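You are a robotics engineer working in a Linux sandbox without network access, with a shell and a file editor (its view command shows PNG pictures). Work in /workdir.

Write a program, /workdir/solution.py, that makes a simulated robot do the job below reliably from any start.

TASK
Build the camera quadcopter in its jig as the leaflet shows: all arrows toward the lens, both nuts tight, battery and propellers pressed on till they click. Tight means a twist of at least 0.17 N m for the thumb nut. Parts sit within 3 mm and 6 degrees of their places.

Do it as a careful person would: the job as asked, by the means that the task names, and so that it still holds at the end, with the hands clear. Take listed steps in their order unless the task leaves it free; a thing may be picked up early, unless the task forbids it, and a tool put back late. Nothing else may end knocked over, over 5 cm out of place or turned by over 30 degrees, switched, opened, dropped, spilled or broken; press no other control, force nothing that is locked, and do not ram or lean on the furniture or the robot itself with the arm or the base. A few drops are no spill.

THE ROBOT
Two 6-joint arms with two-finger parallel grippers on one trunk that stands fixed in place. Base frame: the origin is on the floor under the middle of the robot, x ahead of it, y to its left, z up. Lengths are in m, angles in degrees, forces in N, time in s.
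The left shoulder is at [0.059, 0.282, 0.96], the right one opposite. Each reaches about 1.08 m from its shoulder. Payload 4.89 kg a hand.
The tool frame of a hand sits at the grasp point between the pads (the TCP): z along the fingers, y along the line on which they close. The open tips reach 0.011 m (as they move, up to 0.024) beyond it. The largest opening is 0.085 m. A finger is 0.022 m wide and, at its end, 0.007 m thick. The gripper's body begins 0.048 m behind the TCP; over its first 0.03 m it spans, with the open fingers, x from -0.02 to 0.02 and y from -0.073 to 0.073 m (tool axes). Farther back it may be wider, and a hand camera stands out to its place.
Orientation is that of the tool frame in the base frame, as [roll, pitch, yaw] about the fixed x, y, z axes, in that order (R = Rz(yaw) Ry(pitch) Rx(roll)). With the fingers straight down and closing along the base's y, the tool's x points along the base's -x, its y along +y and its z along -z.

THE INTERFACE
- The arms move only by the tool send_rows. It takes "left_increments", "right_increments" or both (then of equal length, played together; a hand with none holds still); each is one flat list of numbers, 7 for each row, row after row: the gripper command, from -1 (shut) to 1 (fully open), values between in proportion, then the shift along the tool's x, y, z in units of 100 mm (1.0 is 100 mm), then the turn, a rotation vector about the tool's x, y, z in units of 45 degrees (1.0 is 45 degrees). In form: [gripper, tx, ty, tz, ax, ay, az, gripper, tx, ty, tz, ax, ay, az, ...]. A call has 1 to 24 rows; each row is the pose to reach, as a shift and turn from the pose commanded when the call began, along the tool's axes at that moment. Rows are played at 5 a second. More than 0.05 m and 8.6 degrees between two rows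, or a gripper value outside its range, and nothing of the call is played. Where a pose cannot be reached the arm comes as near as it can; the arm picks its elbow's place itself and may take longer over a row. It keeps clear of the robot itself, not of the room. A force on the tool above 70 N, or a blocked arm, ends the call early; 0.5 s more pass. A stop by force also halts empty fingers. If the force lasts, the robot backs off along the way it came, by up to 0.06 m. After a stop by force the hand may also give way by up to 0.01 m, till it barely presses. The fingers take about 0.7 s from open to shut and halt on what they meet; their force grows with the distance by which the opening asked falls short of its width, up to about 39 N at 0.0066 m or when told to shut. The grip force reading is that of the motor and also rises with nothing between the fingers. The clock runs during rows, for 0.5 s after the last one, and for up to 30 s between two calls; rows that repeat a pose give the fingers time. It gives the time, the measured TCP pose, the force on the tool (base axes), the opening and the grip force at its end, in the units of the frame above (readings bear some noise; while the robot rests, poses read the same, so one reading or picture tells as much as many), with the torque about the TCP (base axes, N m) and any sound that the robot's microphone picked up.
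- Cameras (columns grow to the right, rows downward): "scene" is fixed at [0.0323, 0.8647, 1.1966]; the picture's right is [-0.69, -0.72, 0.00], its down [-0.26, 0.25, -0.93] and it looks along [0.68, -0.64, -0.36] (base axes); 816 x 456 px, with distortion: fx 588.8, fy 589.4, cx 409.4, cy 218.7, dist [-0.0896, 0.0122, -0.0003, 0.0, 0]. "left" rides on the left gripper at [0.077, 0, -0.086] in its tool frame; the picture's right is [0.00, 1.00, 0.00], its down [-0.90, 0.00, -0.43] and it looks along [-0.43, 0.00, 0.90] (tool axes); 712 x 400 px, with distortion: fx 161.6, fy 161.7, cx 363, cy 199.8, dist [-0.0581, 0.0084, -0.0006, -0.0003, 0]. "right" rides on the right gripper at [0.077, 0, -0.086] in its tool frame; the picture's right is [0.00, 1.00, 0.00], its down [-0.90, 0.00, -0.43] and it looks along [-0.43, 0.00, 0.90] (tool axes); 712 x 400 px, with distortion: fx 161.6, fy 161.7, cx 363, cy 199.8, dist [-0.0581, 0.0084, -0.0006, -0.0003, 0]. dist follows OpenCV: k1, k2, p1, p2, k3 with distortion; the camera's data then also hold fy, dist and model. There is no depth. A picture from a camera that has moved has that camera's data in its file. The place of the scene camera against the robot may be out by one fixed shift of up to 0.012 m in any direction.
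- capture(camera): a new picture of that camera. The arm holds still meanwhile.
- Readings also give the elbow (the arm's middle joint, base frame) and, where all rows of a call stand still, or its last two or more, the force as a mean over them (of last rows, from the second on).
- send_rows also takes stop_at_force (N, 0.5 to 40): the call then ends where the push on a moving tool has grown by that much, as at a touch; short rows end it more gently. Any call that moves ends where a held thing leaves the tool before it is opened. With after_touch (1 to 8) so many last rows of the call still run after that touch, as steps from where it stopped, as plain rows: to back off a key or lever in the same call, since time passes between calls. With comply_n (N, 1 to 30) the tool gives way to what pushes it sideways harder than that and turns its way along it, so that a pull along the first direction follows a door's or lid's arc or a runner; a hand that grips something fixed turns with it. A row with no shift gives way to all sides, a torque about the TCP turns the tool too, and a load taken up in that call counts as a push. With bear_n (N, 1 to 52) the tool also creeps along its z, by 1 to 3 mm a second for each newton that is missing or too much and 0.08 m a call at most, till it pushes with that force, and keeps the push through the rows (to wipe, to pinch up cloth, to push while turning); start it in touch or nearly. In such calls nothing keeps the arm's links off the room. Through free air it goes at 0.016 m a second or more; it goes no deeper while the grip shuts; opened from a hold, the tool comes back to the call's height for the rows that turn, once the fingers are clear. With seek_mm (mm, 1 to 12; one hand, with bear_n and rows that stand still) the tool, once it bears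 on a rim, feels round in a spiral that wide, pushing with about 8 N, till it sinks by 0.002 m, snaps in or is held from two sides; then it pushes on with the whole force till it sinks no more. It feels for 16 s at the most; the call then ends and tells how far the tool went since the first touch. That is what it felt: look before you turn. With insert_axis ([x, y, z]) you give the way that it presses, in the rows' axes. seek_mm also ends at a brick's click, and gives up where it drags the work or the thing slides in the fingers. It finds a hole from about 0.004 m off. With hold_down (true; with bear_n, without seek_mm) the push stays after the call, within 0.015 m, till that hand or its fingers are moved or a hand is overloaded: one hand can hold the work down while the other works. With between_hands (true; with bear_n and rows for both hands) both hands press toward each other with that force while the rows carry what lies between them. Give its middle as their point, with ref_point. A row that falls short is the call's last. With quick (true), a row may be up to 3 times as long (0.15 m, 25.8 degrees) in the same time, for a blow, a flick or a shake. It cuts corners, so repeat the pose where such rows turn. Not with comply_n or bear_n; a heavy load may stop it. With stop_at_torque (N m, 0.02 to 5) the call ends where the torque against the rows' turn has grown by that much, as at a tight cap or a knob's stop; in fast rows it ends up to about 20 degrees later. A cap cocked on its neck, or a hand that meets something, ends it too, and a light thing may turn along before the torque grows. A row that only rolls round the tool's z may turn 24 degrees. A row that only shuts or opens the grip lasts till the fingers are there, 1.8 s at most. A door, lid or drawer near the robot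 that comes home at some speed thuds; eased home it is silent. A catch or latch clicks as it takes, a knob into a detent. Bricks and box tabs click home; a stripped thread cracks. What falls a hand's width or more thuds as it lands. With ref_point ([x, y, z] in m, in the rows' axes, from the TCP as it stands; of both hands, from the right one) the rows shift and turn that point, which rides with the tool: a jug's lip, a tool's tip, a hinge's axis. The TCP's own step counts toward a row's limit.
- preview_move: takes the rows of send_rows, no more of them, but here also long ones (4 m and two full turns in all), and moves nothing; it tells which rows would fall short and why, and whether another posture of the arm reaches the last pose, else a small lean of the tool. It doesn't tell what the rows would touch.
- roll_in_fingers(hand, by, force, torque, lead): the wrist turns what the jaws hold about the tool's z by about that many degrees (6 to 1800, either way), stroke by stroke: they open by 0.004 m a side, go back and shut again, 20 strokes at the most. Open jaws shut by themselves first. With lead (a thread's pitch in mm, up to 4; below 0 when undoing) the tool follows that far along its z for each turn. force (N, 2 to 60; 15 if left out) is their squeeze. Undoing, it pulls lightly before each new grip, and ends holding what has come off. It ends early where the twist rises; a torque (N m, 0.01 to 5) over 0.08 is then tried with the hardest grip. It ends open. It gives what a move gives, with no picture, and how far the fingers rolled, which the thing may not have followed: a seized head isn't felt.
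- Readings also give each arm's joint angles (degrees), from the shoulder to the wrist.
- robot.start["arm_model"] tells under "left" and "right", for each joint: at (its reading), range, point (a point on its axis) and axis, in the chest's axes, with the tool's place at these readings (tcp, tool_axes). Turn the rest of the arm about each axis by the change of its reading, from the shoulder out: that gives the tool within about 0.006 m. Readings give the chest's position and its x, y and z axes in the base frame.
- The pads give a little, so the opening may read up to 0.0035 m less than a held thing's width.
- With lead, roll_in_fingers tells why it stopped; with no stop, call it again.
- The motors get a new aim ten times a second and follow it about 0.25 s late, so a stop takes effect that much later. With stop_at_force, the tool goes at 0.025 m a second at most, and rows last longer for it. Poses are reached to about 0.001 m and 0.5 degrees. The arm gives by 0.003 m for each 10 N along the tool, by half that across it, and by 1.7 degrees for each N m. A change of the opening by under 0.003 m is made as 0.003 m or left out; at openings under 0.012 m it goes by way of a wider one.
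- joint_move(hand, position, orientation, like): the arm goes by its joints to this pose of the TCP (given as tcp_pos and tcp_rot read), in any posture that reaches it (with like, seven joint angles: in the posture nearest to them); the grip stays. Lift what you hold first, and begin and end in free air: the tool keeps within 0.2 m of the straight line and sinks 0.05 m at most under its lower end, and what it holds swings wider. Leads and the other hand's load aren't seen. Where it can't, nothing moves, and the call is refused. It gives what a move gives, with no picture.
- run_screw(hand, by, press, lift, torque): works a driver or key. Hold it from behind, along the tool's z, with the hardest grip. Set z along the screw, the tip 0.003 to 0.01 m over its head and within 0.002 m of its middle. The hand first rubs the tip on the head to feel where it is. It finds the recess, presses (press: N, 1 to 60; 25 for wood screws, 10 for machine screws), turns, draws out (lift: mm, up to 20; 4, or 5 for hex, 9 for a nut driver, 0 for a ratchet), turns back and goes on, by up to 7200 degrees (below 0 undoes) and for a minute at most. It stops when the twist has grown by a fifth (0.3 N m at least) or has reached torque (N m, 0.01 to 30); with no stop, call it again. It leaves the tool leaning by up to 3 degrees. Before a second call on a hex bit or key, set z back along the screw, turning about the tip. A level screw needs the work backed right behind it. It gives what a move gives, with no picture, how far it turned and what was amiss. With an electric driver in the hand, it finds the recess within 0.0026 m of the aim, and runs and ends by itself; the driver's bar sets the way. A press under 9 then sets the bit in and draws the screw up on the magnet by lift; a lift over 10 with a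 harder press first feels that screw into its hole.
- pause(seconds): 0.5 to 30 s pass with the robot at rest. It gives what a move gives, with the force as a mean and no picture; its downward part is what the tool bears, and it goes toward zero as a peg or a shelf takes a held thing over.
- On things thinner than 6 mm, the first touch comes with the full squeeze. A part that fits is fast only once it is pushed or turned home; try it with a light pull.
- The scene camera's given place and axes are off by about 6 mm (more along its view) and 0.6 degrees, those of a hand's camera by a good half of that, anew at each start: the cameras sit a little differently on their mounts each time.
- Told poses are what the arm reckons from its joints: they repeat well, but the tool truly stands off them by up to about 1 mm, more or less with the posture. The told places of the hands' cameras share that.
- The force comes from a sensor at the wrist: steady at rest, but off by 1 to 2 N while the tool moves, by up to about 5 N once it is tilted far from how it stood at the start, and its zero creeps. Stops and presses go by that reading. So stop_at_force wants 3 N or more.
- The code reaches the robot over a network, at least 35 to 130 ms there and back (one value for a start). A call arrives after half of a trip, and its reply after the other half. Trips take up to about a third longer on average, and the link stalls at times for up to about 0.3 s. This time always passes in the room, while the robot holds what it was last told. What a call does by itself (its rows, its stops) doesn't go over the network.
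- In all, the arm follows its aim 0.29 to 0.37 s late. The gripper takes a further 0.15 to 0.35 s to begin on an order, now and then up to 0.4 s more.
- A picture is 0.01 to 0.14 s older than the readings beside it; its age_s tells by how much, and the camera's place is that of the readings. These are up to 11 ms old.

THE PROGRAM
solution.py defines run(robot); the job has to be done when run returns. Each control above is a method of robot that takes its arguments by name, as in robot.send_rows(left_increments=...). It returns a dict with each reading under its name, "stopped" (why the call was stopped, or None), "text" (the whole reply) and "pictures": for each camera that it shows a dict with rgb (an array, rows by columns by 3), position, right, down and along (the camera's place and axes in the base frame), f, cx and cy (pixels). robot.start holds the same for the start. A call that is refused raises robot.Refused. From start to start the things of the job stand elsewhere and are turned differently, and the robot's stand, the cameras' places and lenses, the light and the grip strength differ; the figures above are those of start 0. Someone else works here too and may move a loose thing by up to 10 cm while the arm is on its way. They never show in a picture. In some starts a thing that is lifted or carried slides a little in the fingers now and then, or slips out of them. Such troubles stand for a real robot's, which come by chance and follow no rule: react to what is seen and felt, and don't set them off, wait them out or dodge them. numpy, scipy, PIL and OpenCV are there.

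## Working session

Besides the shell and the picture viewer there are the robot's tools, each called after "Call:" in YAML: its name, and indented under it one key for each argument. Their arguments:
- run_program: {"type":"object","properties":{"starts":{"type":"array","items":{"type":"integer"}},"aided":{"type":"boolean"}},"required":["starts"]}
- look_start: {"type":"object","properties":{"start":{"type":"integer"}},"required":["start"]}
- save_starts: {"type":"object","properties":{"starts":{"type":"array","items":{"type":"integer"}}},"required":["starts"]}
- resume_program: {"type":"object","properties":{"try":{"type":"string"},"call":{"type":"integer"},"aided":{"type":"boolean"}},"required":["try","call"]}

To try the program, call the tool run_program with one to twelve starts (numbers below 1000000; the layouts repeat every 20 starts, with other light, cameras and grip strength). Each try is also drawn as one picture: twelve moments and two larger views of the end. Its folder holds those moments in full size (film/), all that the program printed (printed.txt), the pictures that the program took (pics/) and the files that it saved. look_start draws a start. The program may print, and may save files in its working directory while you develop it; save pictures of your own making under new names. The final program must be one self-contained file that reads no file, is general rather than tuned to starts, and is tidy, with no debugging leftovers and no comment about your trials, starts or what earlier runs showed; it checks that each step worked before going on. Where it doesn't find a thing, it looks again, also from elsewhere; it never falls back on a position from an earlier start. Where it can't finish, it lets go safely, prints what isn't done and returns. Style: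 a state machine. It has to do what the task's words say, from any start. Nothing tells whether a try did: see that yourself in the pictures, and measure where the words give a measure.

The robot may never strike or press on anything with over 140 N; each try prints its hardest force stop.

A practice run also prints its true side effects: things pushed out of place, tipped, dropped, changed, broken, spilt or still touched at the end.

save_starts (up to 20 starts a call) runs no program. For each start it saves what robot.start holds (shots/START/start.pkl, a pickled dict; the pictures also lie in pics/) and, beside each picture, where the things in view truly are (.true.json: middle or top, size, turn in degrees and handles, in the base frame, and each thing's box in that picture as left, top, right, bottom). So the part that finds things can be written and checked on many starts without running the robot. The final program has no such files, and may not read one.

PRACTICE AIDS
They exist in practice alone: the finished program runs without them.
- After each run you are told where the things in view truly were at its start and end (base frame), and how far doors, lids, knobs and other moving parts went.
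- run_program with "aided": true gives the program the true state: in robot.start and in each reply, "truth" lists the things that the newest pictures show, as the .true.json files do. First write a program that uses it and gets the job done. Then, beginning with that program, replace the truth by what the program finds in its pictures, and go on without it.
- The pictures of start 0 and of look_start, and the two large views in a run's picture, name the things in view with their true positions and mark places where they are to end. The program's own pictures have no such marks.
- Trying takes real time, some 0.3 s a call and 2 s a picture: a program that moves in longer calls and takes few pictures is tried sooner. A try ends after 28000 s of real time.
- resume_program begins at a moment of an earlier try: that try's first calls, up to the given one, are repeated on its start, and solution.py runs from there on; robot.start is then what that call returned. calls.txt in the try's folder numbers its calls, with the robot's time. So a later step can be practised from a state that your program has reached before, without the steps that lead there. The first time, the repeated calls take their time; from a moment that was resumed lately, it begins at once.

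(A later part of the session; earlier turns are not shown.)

View /tmp/a.png

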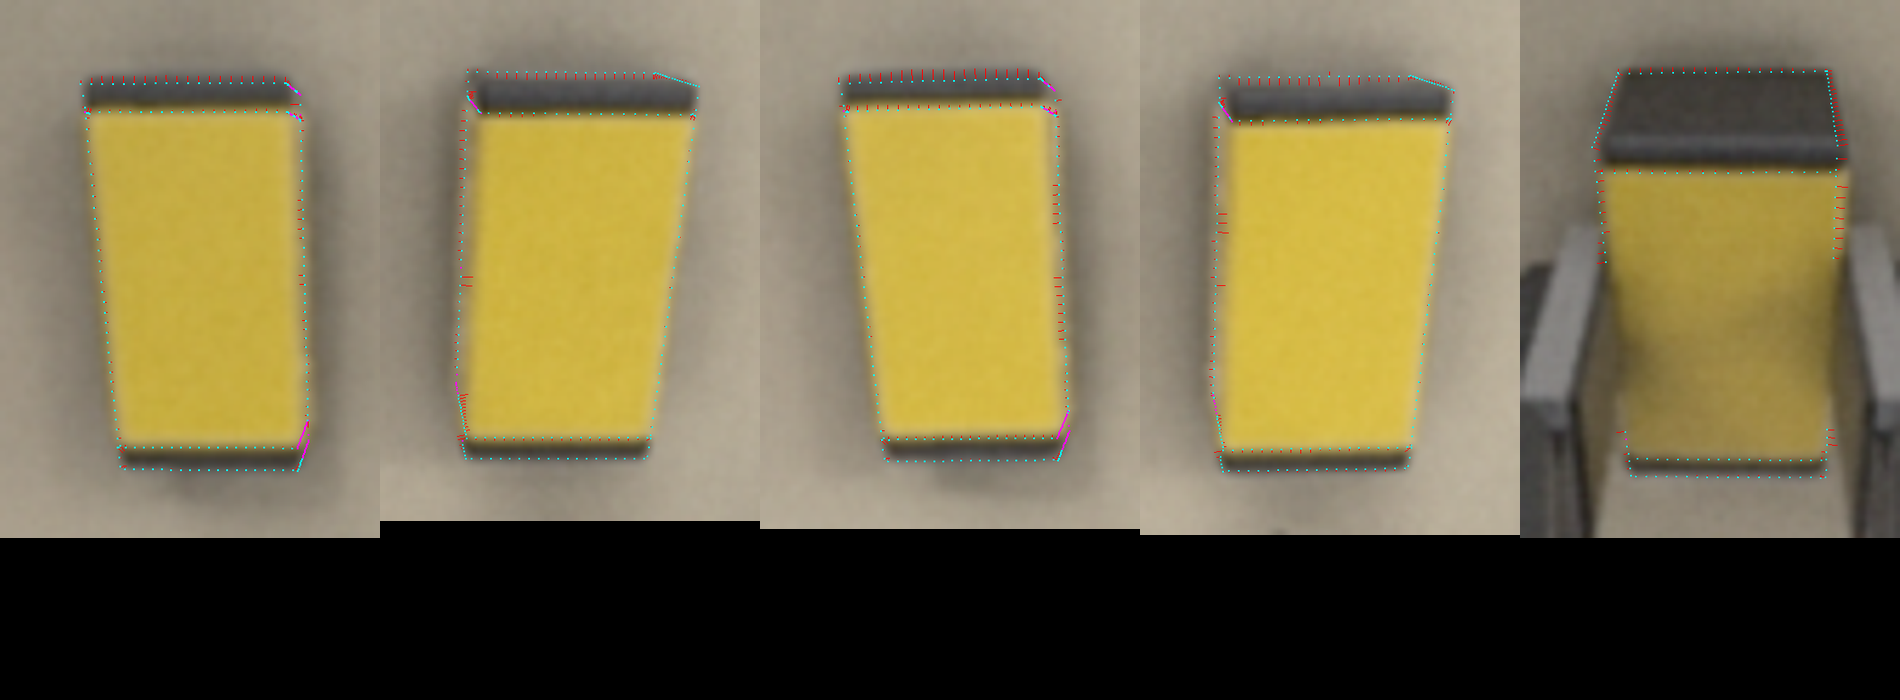

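```bash
cd /workdir && wc -l dev/src/*.py dev/exp/*.py && cat dev/src/k_job.py
```

```text
    85 dev/src/a_geometry.py
   187 dev/src/b_solids.py
    39 dev/src/c_hand_shape.py
   155 dev/src/c_models.py
   249 dev/src/d_edges.py
   167 dev/src/e_search.py
    67 dev/src/f_jig.py
   144 dev/src/g_motion.py
   135 dev/src/h_world.py
   251 dev/src/i_plan.py
   227 dev/src/j_look.py
   252 dev/src/k_job.py
    13 dev/exp/first.py
    50 dev/exp/harness.py
    36 dev/exp/survey.py
    15 dev/exp/x1.py
     9 dev/exp/x2.py
  2081 total
from j_look import *  # DEV


# ---------------------------------------------------------------- the job

class Job:
    """The state machine: each state does one thing, checks it, and returns the next state."""

    TWIST = 0.26     # N m on the nuts
    PATIENCE = 10    # setbacks borne without a part being fitted
    EFFORT = 24      # moves planned without a part being fitted

    def __init__(self, robot):
        self.robot = robot
        self.world = World([Hand(robot, side) for side in ("left", "right")])
        self.planner, self.lookout = Planner(self.world), Lookout(self.world)
        self.steps = leaflet_steps()
        self.move = self.seat = None
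        self.surveyed = False
        self.setbacks = self.efforts = self.searches = self.aims = 0

    def run(self, state):
        while state:
            TAG[:] = [state.__name__, self.move and self.move.part.kind.name]  # DEV
            note(f"== {state.__name__} t={max(h.reply['time'] for h in self.world.hands):.0f} call={CALLS[0]} cpu={time.process_time():.0f}")  # DEV
            try:
                state = state()
            except (Setback, self.robot.Refused) as trouble:
                print(f"Setback in {state.__name__}: {trouble}")
                note(f"SETBACK {trouble}")  # DEV
                self.setbacks += 1
                state = self.recover if self.setbacks < self.PATIENCE else self.finish

    def survey(self):
        """Find the jig, learn the cameras' mounts, and find all that lies on the table."""
        world, views = self.world, []
        if not self.lookout.find_jig():
            raise Setback("the jig is not in sight")
        for hand in sorted(world.hands, key=lambda hand: np.linalg.norm(hand.base - world.jig.pose[:3, 3])):
            views += self.lookout.calibrate(hand, not views)
        self.lookout.map_table(views)
        self.lookout.find_parts(views, apply(world.jig.pose, (-0.03, 0, 0)), (0.27, 0.6))
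        note("found", [(t.kind.name[:3], round(t.quality, 2)) for t in world.loose])  # DEV
        self.surveyed = True
        return self.choose

    def choose(self):
        """Plan the next move for the earliest stage of the leaflet that is still open."""
        checkpoint(self)  # DEV
        todo = [step for step in self.steps if not step.part]
        self.efforts += 1
        if not todo or self.efforts > self.EFFORT:
            return self.finish
        moves = (self.planner.next_move(step) for step in todo if step.stage == todo[0].stage)
        self.move = move = next(filter(None, moves), None)
        if not move:
            return self.search
        note("choose", move.part.kind.name, "fit" if move.step else "relay", move.hand.side, move.cost, move.taking.grip.pitch, move.part.centre, move.leaving.tool[:3, 3])  # DEV
        return self.take if self.planner.seen == (move.part, move.hand) else self.inspect

    def search(self):
        """With no move in sight, go over the whole table again, from other places than before."""
        self.searches += 1
        if self.searches > 3:
            return self.finish
        self.lookout.look_everywhere((0.06, -0.05, 0.02)[self.searches - 1])
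        note("found", [(t.kind.name[:3], round(t.quality, 2)) for t in self.world.loose])  # DEV
        return self.choose

    def inspect(self):
        """See from near by that the part is still there, and just how it lies."""
        hand, part = self.move.hand, self.move.part
        hand.opening = self.move.taking.opening
        if self.lookout.inspect(hand, part, upright(self.move.taking.tool)):
            self.planner.seen = part, hand
        return self.choose

    def take(self):
        """Grip the part and lift it clear."""
        hand, part, taking = self.move.hand, self.move.part, self.move.taking
        self.planner.seen, self.aims = None, 0
        hand.opening, way = taking.opening, taking.tool[:3, 2]
        self.world.travel(hand, shifted(taking.tool, -0.026 * way), settle=2)
        hand.feel(taking.tool, way, 4 * MM, 4)
        note("down", mmdeg(difference(hand.pose, taking.tool)), hand.force)  # DEV
        if hand.short_of(taking.tool, way) > 2.5 * MM:
            raise Setback(f"the fingers met something on their way to the {part.kind.name}")
        hand.set_opening(0)
        note("shut", hand.width / MM, taking.grip.width / MM, hand.force, hand.reply[hand.side + "_gripper_force"])  # DEV
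        if abs(hand.width - taking.grip.width) > 2.5 * MM:
            raise Setback(f"the fingers did not close on the {part.kind.name} as they should")
        aside = difference(inverse(hand.pose) @ taking.tool, np.eye(4)) * [1, 0, 1, 0, 1, 0]
        hand.load, hand.held_width = part, hand.width
        hand.hold, hand.clicks = nudged(np.eye(4), aside) @ inverse(taking.grip.tool), 0
        self.lookout.learn_hold(hand, tilt(part.pose) < 1)
        rise = max(0.022, self.world.headroom(part, part.pose) + 6 * MM)
        if hand.feel(shifted(hand.pose, rise * Z), Z, 5 * MM, 8):
            raise Setback(f"the {part.kind.name} did not come up freely")
        return self.aim if self.move.step else self.set_down

    def set_down(self):
        """Stand the held part on the free place chosen for it."""
        hand, part, leaving = self.move.hand, self.move.part, self.move.leaving
        self.world.travel(hand, shifted(leaving.pose @ inverse(hand.hold), 0.022 * Z), settle=2)
        self.lookout.watch_hold(hand, [hand.look().balance(self.world.jig.pose)])
        goal = leaving.pose @ inverse(hand.hold)
        hand.feel(shifted(goal, -4 * MM * Z), -Z, 2 * MM, 3.5)
        note("set", mmdeg(difference(hand.pose, goal)), hand.force)  # DEV
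        part.pose, hand.load = leaving.pose, None
        hand.set_opening(leaving.opening)
        hand.back_off(0.03)
        return self.choose

    def aim(self):
        """Carry the part to its seat, and measure the two against each other."""
        hand, part, step = self.move.hand, self.move.part, self.move.step
        self.aims += 1
        views = self.lookout.views_beside(hand, shifted(self.move.leaving.pose @ inverse(hand.hold), (step.entry + 6 * MM) * Z))
        self.lookout.watch_hold(hand, views)
        self.seat = self.lookout.measure_seat(step, views, part, lambda view: view.tool @ hand.hold) @ self.move.leaving.pose
        return self.insert

    def insert(self):
        """Lower the part over its guides, feeling for them where it is stopped short."""
        hand, part, step = self.move.hand, self.move.part, self.move.step
        goal = self.seat @ inverse(hand.hold)
        above = shifted(goal, (step.entry + 5 * MM) * Z)
        self.world.go(hand, above)
        line, sought = goal, np.inf
        while True:
            hand.feel(shifted(line, -3 * MM * Z), -Z, 1.5 * MM, 4)
            short = hand.short_of(goal, -Z)
            note("felt", mmdeg(difference(hand.pose, goal)), hand.force)  # DEV
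            if short < step.rest:
                return self.screw if part.kind is NUT else self.release
            if short > min(sought - 2 * MM, step.entry + 2.5 * MM):
                break
            hand.seek(3)
            note("sought", mmdeg(difference(hand.pose, goal)), hand.force)  # DEV
            line, sought = shifted(hand.pose, -hand.short_of(goal, -Z) * Z), short
        hand.feel(shifted(hand.pose, hand.short_of(above, Z) * Z), Z, 5 * MM, 15)
        if self.aims > 1:
            raise Setback(f"the {part.kind.name} does not go onto its seat")
        return self.aim

    def screw(self):
        """Run the nut down its stud till it bears the twist, and try that once more."""
        hand, goal = self.move.hand, self.seat @ inverse(self.move.hand.hold)
        self.move.part.pose, hand.load = self.seat, None
        for _ in range(7):
            reply = hand.read(self.robot.roll_in_fingers(hand=hand.side, by=900, lead=1, torque=self.TWIST))
            hand.opening = hand.width
            note("rolled", hand.short_of(goal, -Z) / MM)  # DEV
            if "torque" in str(reply["stopped"]) and reply.get("fingers rolled", 0) < 60:
                return self.release
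            if hand.short_of(goal, -Z) < -1.5 * MM:
                hand.move(shifted(hand.pose, 2 * MM * Z))
        raise Setback("the thumb nut does not come tight")

    def release(self):
        """Let go of the part on its seat."""
        hand, part = self.move.hand, self.move.part
        part.pose, hand.load = self.seat, None
        if hand.opening < self.move.leaving.opening:
            hand.set_opening(self.move.leaving.opening)
        hand.back_off(0.03)
        return self.verify

    def verify(self):
        """See that the part is on its seat. If it isn't, it counts as loose again."""
        hand, part, step = self.move.hand, self.move.part, self.move.step
        views = self.lookout.close_views(hand, part.centre, upright(hand.pose), min(part.model.radius, 0.04), 2)
        seat = self.lookout.measure_seat(step, views, part, lambda view: part.pose) @ self.move.leaving.pose
        screens, middle = screens_near(part, self.world.things()), frame(origin=part.model.centre)
        pose, outlines = fit(part.model, seat, views, (5, 4, 3, 2, 1.5), (3 * MM, 4), screens)
        off = difference(pose @ middle, seat @ middle)
        note("verify", mmdeg(off), quality(outlines))  # DEV
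        show(views, part.model, pose, screens)  # DEV
        if quality(outlines) < 0.25:
            self.world.loose.remove(part)
            self.lookout.look_round(hand, part.centre)
            raise Setback(f"the {part.kind.name} is not to be seen on its seat")
        if np.linalg.norm(off[:2]) > 3 * MM or off[2] > (3.5 * MM if part.kind is not BATTERY else 5 * MM) or tilt(pose) > 7:
            part.pose = pose
            raise Setback(f"the {part.kind.name} does not sit on its seat")
        self.seat = seat
        return self.press if part.kind in PRESSES and not hand.clicks else self.record

    def press(self):
        """Press the part home with the fingertips, till it clicks."""
        hand, part, planner = self.move.hand, self.move.part, self.planner
        poses = [(self.seat @ frame(turn(Z, yaw)), 0) for yaw in part.kind.spins]
        accesses = planner.reachable(PRESSES[part.kind], poses, 0.02, [hand])
        for access in accesses:
            access.cost += access.grip.cost + angle_between(access.tool[:3, 0], hand.pose[:3, 0]) / 90
        pressing = min(accesses, key=lambda access: access.cost, default=None)
        if not pressing:
            raise Setback(f"the {part.kind.name} can't be pressed from here")
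        hand.opening = pressing.grip.width
        self.world.go(hand, shifted(pressing.tool, 0.016 * Z), settle=2)
        for force in (26, 38):
            if not hand.clicks:
                hand.feel(shifted(pressing.tool, -0.017 * Z), -Z, 1.5 * MM, force)
                note("pressed", force, mmdeg(difference(hand.pose, pressing.tool)), hand.force, hand.clicks, hand.width / MM)  # DEV
        hand.move(shifted(pressing.tool, 0.02 * Z))
        if not hand.clicks:
            raise Setback(f"the {part.kind.name} did not click")
        return self.record

    def record(self):
        """Count the step as done."""
        part, step = self.move.part, self.move.step
        part.pose, step.part = self.move.leaving.pose, part
        self.world.loose.remove(part)
        self.world.seated.append(part)
        self.setbacks = self.efforts = self.searches = 0
        return self.choose

    def recover(self):
        """After a setback: put down what is held, or get the fingers clear and see what has become of the part."""
        self.planner.seen = None
        if not self.surveyed:
            return self.survey
        if not self.move:
            return self.choose
        hand, part, world = self.move.hand, self.move.part, self.world
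        hand.read(self.robot.pause(seconds=1))
        if hand.load and hand.gripping():
            place = hand.pose @ hand.hold
            if np.linalg.norm(place[:3, 3] - part.pose[:3, 3]) > 5 * MM:
                self.move = self.planner.putting_down(self.move) or self.move
                if not self.move.step:
                    return self.set_down
        lost, hand.load = hand.load and not hand.gripping(), None
        if hand.opening == 0:
            hand.set_opening(max(hand.width + 5 * MM, self.move.taking.opening))
        if hand.pose[2, 3] < world.table + 0.12:
            hand.back_off(0.03)
        if lost:
            world.loose.remove(part)
            self.lookout.look_round(hand, hand.pose[:3, 3])
        return self.choose

    def finish(self):
        """Take the hands away, and say what is left undone."""
        for hand in self.world.hands if self.world.jig else ():
            try:
                self.world.park(hand)
            except (Setback, self.robot.Refused) as trouble:
                print(f"The {hand.side} hand stays where it is: {trouble}")
        undone = [step.kind.name for step in self.steps if not step.part]
        print("Not fitted: " + ", ".join(undone) if undone else "The quadcopter is built.")
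```

```bash
cd /workdir && cat dev/src/g_motion.py dev/src/h_world.py dev/exp/harness.py dev/exp/x2.py
```

```text
from c_hand_shape import *  # DEV
from d_edges import *  # DEV


# ---------------------------------------------------------------- moving a hand

class Setback(Exception):
    """A step did not work out; the job goes on from a new look."""


class Hand:
    """One arm with its gripper and camera."""

    def __init__(self, robot, side):
        self.robot, self.side = robot, side
        chain, chest = robot.start["arm_model"][side], np.array(robot.start["chest position"])
        points, axes = np.array(chain["point"]) + chest, np.array(chain["axis"])
        self.base, self.outward = points[0], np.sign(points[0][1])
        in_plane = points - np.outer(points @ axes[1], axes[1])
        self.span = np.linalg.norm(np.diff(in_plane[2:5], axis=0), axis=1).sum()
        self.offset = (points[6] - points[0]) @ axes[1]
        self.knuckle = abs((points[6] - points[5]) @ axes[5])
        self.length = abs((chain["tcp"] + chest - points[5]) @ axes[6])
        self.mount, self.bias = np.eye(4), np.zeros(3)
        self.load, self.hold, self.sight, self.held_width = None, None, None, None
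        self.clicks = 0
        self.read(robot.start)
        self.opening = min(self.width, FULL_OPENING)

    def read(self, reply):
        angles = reply[self.side + "_tcp_rot"]
        self.pose = frame(Rotation.from_euler("xyz", angles, degrees=True).as_matrix(),
                          reply[self.side + "_tcp_pos"] + self.bias)
        self.width = reply[self.side + "_width"]
        self.force = np.array(reply[self.side + "_contact_force"])  # DEV
        self.reply = reply  # DEV
        self.clicks += any(word in str(reply.get("heard")) for word in ("snap", "click"))
        return reply

    def gripping(self):
        return abs(self.width - self.held_width) < 2.5 * MM

    def wrist(self, position, pointing):
        """The wrist's centre, the axis that leads to it, and how much of the arm's span is left over."""
        centre = position - self.length * pointing
        x, y, _ = (centre - self.base).T
        bearing = np.arctan2(y, x) - np.arcsin(np.clip(self.offset / np.hypot(x, y), -1, 1))
        lateral = np.array([-np.sin(bearing), np.cos(bearing), 0 * bearing]).T
        link = unit(cross(pointing, lateral))
        stretch = centre - self.knuckle * link - self.base - self.offset * lateral
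        return centre, link, self.span - np.linalg.norm(stretch, axis=-1)

    def posture(self, pose):
        """For a pose or a stack of them: the reach left over (below zero if there is none), and the last joint's angle."""
        centre, link, slack = self.wrist(pose[..., :3, 3], pose[..., :3, 2])
        roll = np.degrees(np.arctan2((link * pose[..., :3, 1]).sum(-1), -(link * pose[..., :3, 0]).sum(-1)))
        return np.where((centre[..., 0] > 0.3) & (abs(roll) < 168), slack, -1.0), roll

    def roll(self, pose):
        return self.posture(pose)[1]

    def reaches(self, pose, spare=5 * MM):
        return self.posture(pose)[0] > spare

    def posed(self, position, pointing, roll):
        link = self.wrist(position, pointing)[1]
        return frame(np.array([-link, cross(link, pointing), pointing]).T @ turn(Z, roll), position)

    def glide(self, start, goal, pace):
        """Poses from start to goal, a row apart, that never wind the last joint through its stop."""
        rolls = self.roll(start), self.roll(goal)
        distance = np.linalg.norm(goal[:3, 3] - start[:3, 3])
        count = int(np.ceil(max(distance / (48 * MM), abs(rolls[1] - rolls[0]) / 8.3, 1e-6) / pace))
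        while True:
            poses = [self.posed(start[:3, 3] + share * (goal[:3, 3] - start[:3, 3]),
                                unit(start[:3, 2] + share * (goal[:3, 2] - start[:3, 2])),
                                rolls[0] + share * (rolls[1] - rolls[0]))
                     for share in np.arange(1, count + 1) / count]
            turns = [np.linalg.norm(difference(b, a)[3:]) for a, b in zip([start] + poses, poses)]
            if np.degrees(max(turns)) < 8.3 * pace:
                return poses
            count += 1

    def play(self, poses, **options):
        """Send poses as rows, with the opening last asked for. Gives the reason if they were stopped."""
        stopped = None
        while poses and not stopped:
            steps = [inverse(self.pose) @ pose for pose in poses[:24]]
            turns = np.cumsum([np.linalg.norm(difference(b, a)[3:]) for a, b in zip([np.eye(4)] + steps, steps)])
            steps = steps[:max(1, int((np.degrees(turns) < 175).sum()))]
            grip = np.clip(2 * self.opening / FULL_OPENING - 1, -1, 1)
            rows = [np.r_[grip, step[:3, 3] / 0.1, np.degrees(rotvec(step[:3, :3])) / 45] for step in steps]
            increments = {self.side + "_increments": np.concatenate(rows).tolist()}
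            stopped = self.read(self.robot.send_rows(**increments, **options))["stopped"]
            poses = poses[len(steps):]
            if self.load and not self.gripping():
                raise Setback(f"the {self.load.kind.name} slipped out of the fingers")
        return stopped

    def move(self, *goals, pace=1.0, settle=1):
        """Go through free air by way of the goals."""
        poses, start = [], self.pose
        for goal in goals:
            poses += self.glide(start, goal, pace) if np.abs(goal - start).max() > 1e-6 else []
            start = goal
        stopped = self.play(poses + [start] * settle, quick=pace > 1)
        if stopped or np.linalg.norm(self.pose[:3, 3] - start[:3, 3]) > 6 * MM:
            raise Setback(f"the {self.side} hand did not get where it was sent ({stopped})")

    def short_of(self, goal, way):
        return (goal[:3, 3] - self.pose[:3, 3]) @ way

    def feel(self, goal, way, step, force):
        """Go to the goal along a direction, in steps of this length, till the push grows by the force. True if it did."""
        distance = self.short_of(goal, way)
        count = max(1, int(np.ceil(abs(distance) / step)))
        poses = [shifted(goal, -way * left) for left in np.linspace(distance, 0, count + 1)[1:]]
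        return bool(self.play(poses, stop_at_force=force))

    def seek(self, millimetres):
        """Bear down lightly and feel round for the guide that the held part has just missed."""
        self.play([self.pose] * 3, bear_n=8, seek_mm=millimetres, insert_axis=(-self.pose[2, :3]).tolist())

    def set_opening(self, opening):
        self.opening = opening
        self.play([self.pose] * 2)

    def back_off(self, distance):
        """Draw the fingers back along their length, as far as the arm's reach allows."""
        goals = [shifted(self.pose, -share * distance * self.pose[:3, 2]) for share in (1, 0.75, 0.5, 0.25)]
        self.move(next((goal for goal in goals if self.reaches(goal, 0)), goals[-1]))

    def look(self):
        picture = self.robot.capture(camera=self.side)["pictures"][self.side]
        view = View(picture, self.pose, self.mount)
        view.screens = hand_bodies(self.pose, self.width)[:1]
        view.number = len(RECORD)  # DEV
        RECORD.append(dict(picture, side=self.side, tool=self.pose, width=self.width, tag=list(TAG), mount=self.mount))  # DEV
        return view
RECORD, TAG, LOG = [], [], []  # DEV
def note(*words): LOG.append(" ".join(str(np.round(w, 2)) if isinstance(w, (float, np.ndarray, np.floating)) else str(w) for w in words))  # DEV
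def show(views, model, pose, screens=()): SHOWN.extend((view.number, list(TAG), (o := Outline(view, model, pose, screens).measure(2)).pixels, o.normal, o.offset, o.weight) for view in views)  # DEV
SHOWN, CALLS = [], [0]  # DEV
def mmdeg(step): return np.r_[step[:3] / MM, np.degrees(step[3:])]  # DEV
from f_jig import *  # DEV
from g_motion import *  # DEV


# ---------------------------------------------------------------- what stands on the table, and getting about

class World:
    """The table with the jig, the parts and whatever else must not be hit."""

    BERTH = 14 * MM

    def __init__(self, hands):
        self.hands = hands
        self.jig, self.rim = None, None
        self.fixtures, self.seated, self.loose = [], [], []

    @property
    def table(self):
        return self.jig.pose[2, 3]

    def things(self, *but):
        return [thing for thing in [self.jig, *self.fixtures, *self.seated, *self.loose] if thing not in but]

    def cloud(self, things, near=None, within=np.inf):
        """Surface points of the things, optionally only those near a point as seen from above."""
        points = np.vstack([np.zeros((0, 3))] + [thing.skin for thing in things if near is None
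                                                 or np.linalg.norm((thing.centre - near)[:2]) < within + thing.model.radius])
        return points if near is None else points[np.linalg.norm((points - near)[:, :2], axis=1) < within]

    def room(self, bodies, cloud, enough):
        """How far the (model, pose) bodies stay from the cloud, counted up to enough."""
        least = enough
        for model, pose in bodies:
            corners = apply(pose, model.vertices)
            low, high = corners.min(0), corners.max(0)
            points = cloud[cloud[:, 2] > low[2] - enough]
            points = points[((points > low - enough) & (points < high + enough)).all(1)]
            least = min(least, model.nearest(apply(inverse(pose), points), enough))
        return least

    def height(self, bodies):
        """How far the bodies stay above the table."""
        return min(apply(pose, model.vertices)[:, 2].min() for model, pose in bodies) - self.table

    def clearance(self, hand, tool, cloud, enough):
        """How far a hand at this pose, and what it holds, stay from the cloud and the table."""
        bodies = hand_bodies(tool, max(hand.opening, hand.width))
        bodies += [(hand.load.model, tool @ hand.hold)] if hand.load else []
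        return min(self.room(bodies, cloud, enough), self.height(bodies))

    def headroom(self, part, pose):
        """How far a part has to rise from a pose to be clear of all that stands within its outline."""
        skin = apply(pose, part.model.skin)
        cloud = self.cloud(self.things(part), apply(pose, part.model.centre), part.model.radius + 5 * MM)
        within = cloud[cKDTree(skin[:, :2]).query(cloud[:, :2])[0] < 3 * MM]
        return max(0.0, within[:, 2].max(initial=0) - skin[:, 2].min())

    def on_jig(self, thing):
        return np.abs(apply(inverse(self.jig.pose), thing.centre)[:2]).max() < 0.1

    def rest_pose(self, hand):
        return hand.posed(hand.base + (0.36, 0.2 * hand.outward, 0.06), -Z, 0)

    def park(self, hand):
        if np.linalg.norm(hand.pose[:3, 3] - self.rest_pose(hand)[:3, 3]) > 0.02:
            self.go(hand, self.rest_pose(hand))

    def travel(self, hand, goal, settle=1):
        """Bring a hand to the goal, with the other one out of its way."""
        for other in self.hands:
            if other is not hand:
                self.park(other)
        self.go(hand, goal, settle)

    def go(self, hand, goal, settle=1):
        """Bring a hand to the goal: straight if there is room, else up, across and down."""
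        cloud, start = self.cloud(self.things(hand.load)), hand.pose
        ends = [(pose[:3, 3], self.clearance(hand, pose, cloud, self.BERTH)) for pose in (start, goal)]

        def passable(a, b, upright):
            for pose in hand.glide(a, b, 0.3):
                needs = [room - MM + 0.3 * np.linalg.norm((pose[:3, 3] - at) * [1, 1, not upright]) for at, room in ends]
                need = min(3 * MM if upright else self.BERTH, *needs)
                if not hand.reaches(pose, 0) or self.clearance(hand, pose, cloud, self.BERTH) < need:
                    return False
            return True

        def routes():
            yield [goal]
            for back, height in itertools.product((0, 0.05, 0.12, 0.2), (0.065, 0.09, 0.125, 0.17, 0.3)):
                first, last = (self.raised(hand, pose, height) for pose in (start, goal))
                aside = [self.raised(hand, shifted(pose, -back * X), height) for pose in (first, last)] if back else []
                yield [first, *aside, last, goal]

        for route in routes():
            legs = list(itertools.pairwise([start] + route))
            if all(passable(a, b, len(legs) > 1 and i in (0, len(legs) - 1)) for i, (a, b) in enumerate(legs)):
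                low = min(start[2, 3], goal[2, 3]) < self.table + 0.1
                return hand.move(*route, pace=1.0 if hand.load or low else 2.0, settle=settle)
        raise Setback(f"there is no clear way for the {hand.side} hand")

    def raised(self, hand, pose, height):
        """The pose lifted to this height over the table, and drawn in as far as the arm's reach demands."""
        pose = shifted(pose, Z * max(0, self.table + height - pose[2, 3]))
        roll, inward = hand.roll(pose), unit((hand.base - pose[:3, 3]) * [1, 1, 0])
        for step in np.arange(0, 0.15, 0.004):
            drawn = hand.posed(pose[:3, 3] + step * inward, pose[:3, 2], roll)
            if hand.reaches(drawn):
                return drawn
        return pose

    def viewpoint(self, hand, target, eye, like, size=0.0, give=0.3):
        """A pose with the camera near eye and the target in clear view, turned as much like `like` as may be."""
        cloud = self.cloud(self.things(hand.load), near=eye, within=0.4 + give)
        outward = unit((eye - hand.base) * [1, 1, 0])
        options = itertools.product(range(-180, 180, 30), (0, 8, 16, 26, 38), np.arange(0, give + 0.001, 0.02),
                                    (0, 0.015, 0.03, 0.05, 0.08))
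        for yaw, lean, back, rise in sorted(options, key=lambda option: np.abs(option) @ (1, 2.5, 1500, 400)):
            rotation, spot = turn(np.cross(outward, Z), lean) @ turn(Z, yaw) @ like, eye - back * outward + rise * Z
            x, y, z = (target - spot) @ rotation @ CAMERA[:3, :3]
            extent = np.degrees(size / np.linalg.norm(target - spot))
            if not (-50 + extent < np.degrees(np.arctan2(y, z)) < 4 - extent and abs(x) < z) or rotation[2, 2] > -0.65:
                continue
            tool = frame(rotation, spot - rotation @ CAMERA[:3, 3])
            if hand.reaches(tool, 8 * MM) and self.clearance(hand, tool, cloud, 0.013) > 0.012:
                return tool
        return None

    def observe(self, hand, target, eye, like, size=0.0, give=0.3):
        """A list with the view of the target from near eye; empty if the hand can't get there."""
        tool = self.viewpoint(hand, target, eye, like, size, give)
        if tool is None:
            return []
        self.travel(hand, tool, settle=2)
        return [hand.look().balance(self.jig.pose)]
import pickle, time, os, json, traceback, re
CONF = json.load(open('/workdir/dev/conf.json'))
KINDS = {k.name: k for k in TRAYS + PARTS}
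class Done(BaseException): pass
class Counting:
    def __init__(s, robot): s.r = robot; s.start = robot.start; s.Refused = robot.Refused
    def __getattr__(s, name):
        def call(**kw):
            CALLS[0] += 1
            out = getattr(s.r, name)(**kw)
            if name != 'capture' and (out.get('stopped') or name != 'send_rows' or 'bear_n' in kw or re.search('sound|heard', out['text'], re.I)):
                note('   >', CALLS[0], name, {k: v for k, v in kw.items() if 'incr' not in k}, brief(out))
            return out
        return call
def brief(out):
    return ' | '.join(l for l in out['text'].split('\n') if not re.match(r'(left|right|chest|time)[_ :]', l)).replace('the force on the tool changed by as much as was asked', 'F').replace("; the commanded pose now lies on the row's line, as far along as the tool got", '')[:420]
def sound(hand): return ''
def checkpoint(job):
    w = job.world; n = sum(bool(s.part) for s in job.steps)
    pack = lambda L: [(t.kind.name if t.kind else 'leaflet', t.pose, t.quality) for t in L]
    if job.planner.seen: return
    pickle.dump(dict(start={k: job.robot.start[k] for k in ('arm_model', 'chest position')}, call=CALLS[0], jig=w.jig.pose, rim=w.rim, fixtures=pack(w.fixtures), seated=pack(w.seated), loose=pack(w.loose),
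                     hands=[(h.mount, h.bias, h.opening) for h in w.hands], steps=[w.seated.index(s.part) if s.part else None for s in job.steps]), open(f'ck{CALLS[0]}.pkl', 'wb'))
    note('CHECKPOINT', CALLS[0], 'seated', n)
    if n >= CONF.get('stop', 99): raise Done
def restore(job, ck):
    w = job.world
    unpack = lambda L: [Thing(KINDS[n].model if n in KINDS else LEAFLET, T, KINDS.get(n)) for n, T, q in L]
    w.jig, w.rim, w.fixtures, w.seated, w.loose = Thing(JIG, ck['jig']), ck['rim'], unpack(ck['fixtures']), unpack(ck['seated']), unpack(ck['loose'])
    for h, v in zip(w.hands, ck['hands']): h.mount, h.bias, h.opening = v
    for s, i in zip(job.steps, ck['steps']): s.part = None if i is None else w.seated[i]
    for h in w.hands: h.read(job.robot.start)
    CALLS[0] = ck['call']
def run(robot):
    t0 = time.time(); robot = Counting(robot); ck = None
    if robot.start['time'] > 0:
        ck = pickle.load(open(CONF['resume'], 'rb'))
        robot.start = {**ck['start'], **robot.start}
        if 'left_tcp_pos' not in robot.start: robot.start = {**robot.start, **robot.pause(seconds=0.5)}; ck['call'] += 1
    job = Job(robot)
    try:
        if ck: restore(job, ck)
        if ck: job.surveyed = True
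        if 'pre' in globals(): pre(job)
        job.run(job.choose if ck else job.survey)
    except Done: pass
    except Exception: note(traceback.format_exc()); print(traceback.format_exc()[-500:])
    open('log.txt', 'w').write('\n'.join(LOG) + '\n')
    pickle.dump(RECORD, open('log.pkl', 'wb')); pickle.dump(SHOWN, open('shown.pkl', 'wb'))
    print('real', round(time.time() - t0), 'cpu', round(time.process_time()), 'seated', len(job.world.seated))
def pre(job):
    hand = job.world.hands[1]; z0 = hand.pose[2, 3]
    for i in range(2):
        r = hand.read(job.robot.roll_in_fingers(hand=hand.side, by=720, lead=1, torque=0.26))
        note('rolled', (hand.pose[2, 3] - z0) / MM, hand.width / MM, hand.force)
    hand.opening = hand.width
    hand.move(shifted(hand.pose, 0.03 * Z))
    for s in job.steps:
        if s.part: s.part.pose[2, 3] = job.world.table + s.seat[2, 3]
```

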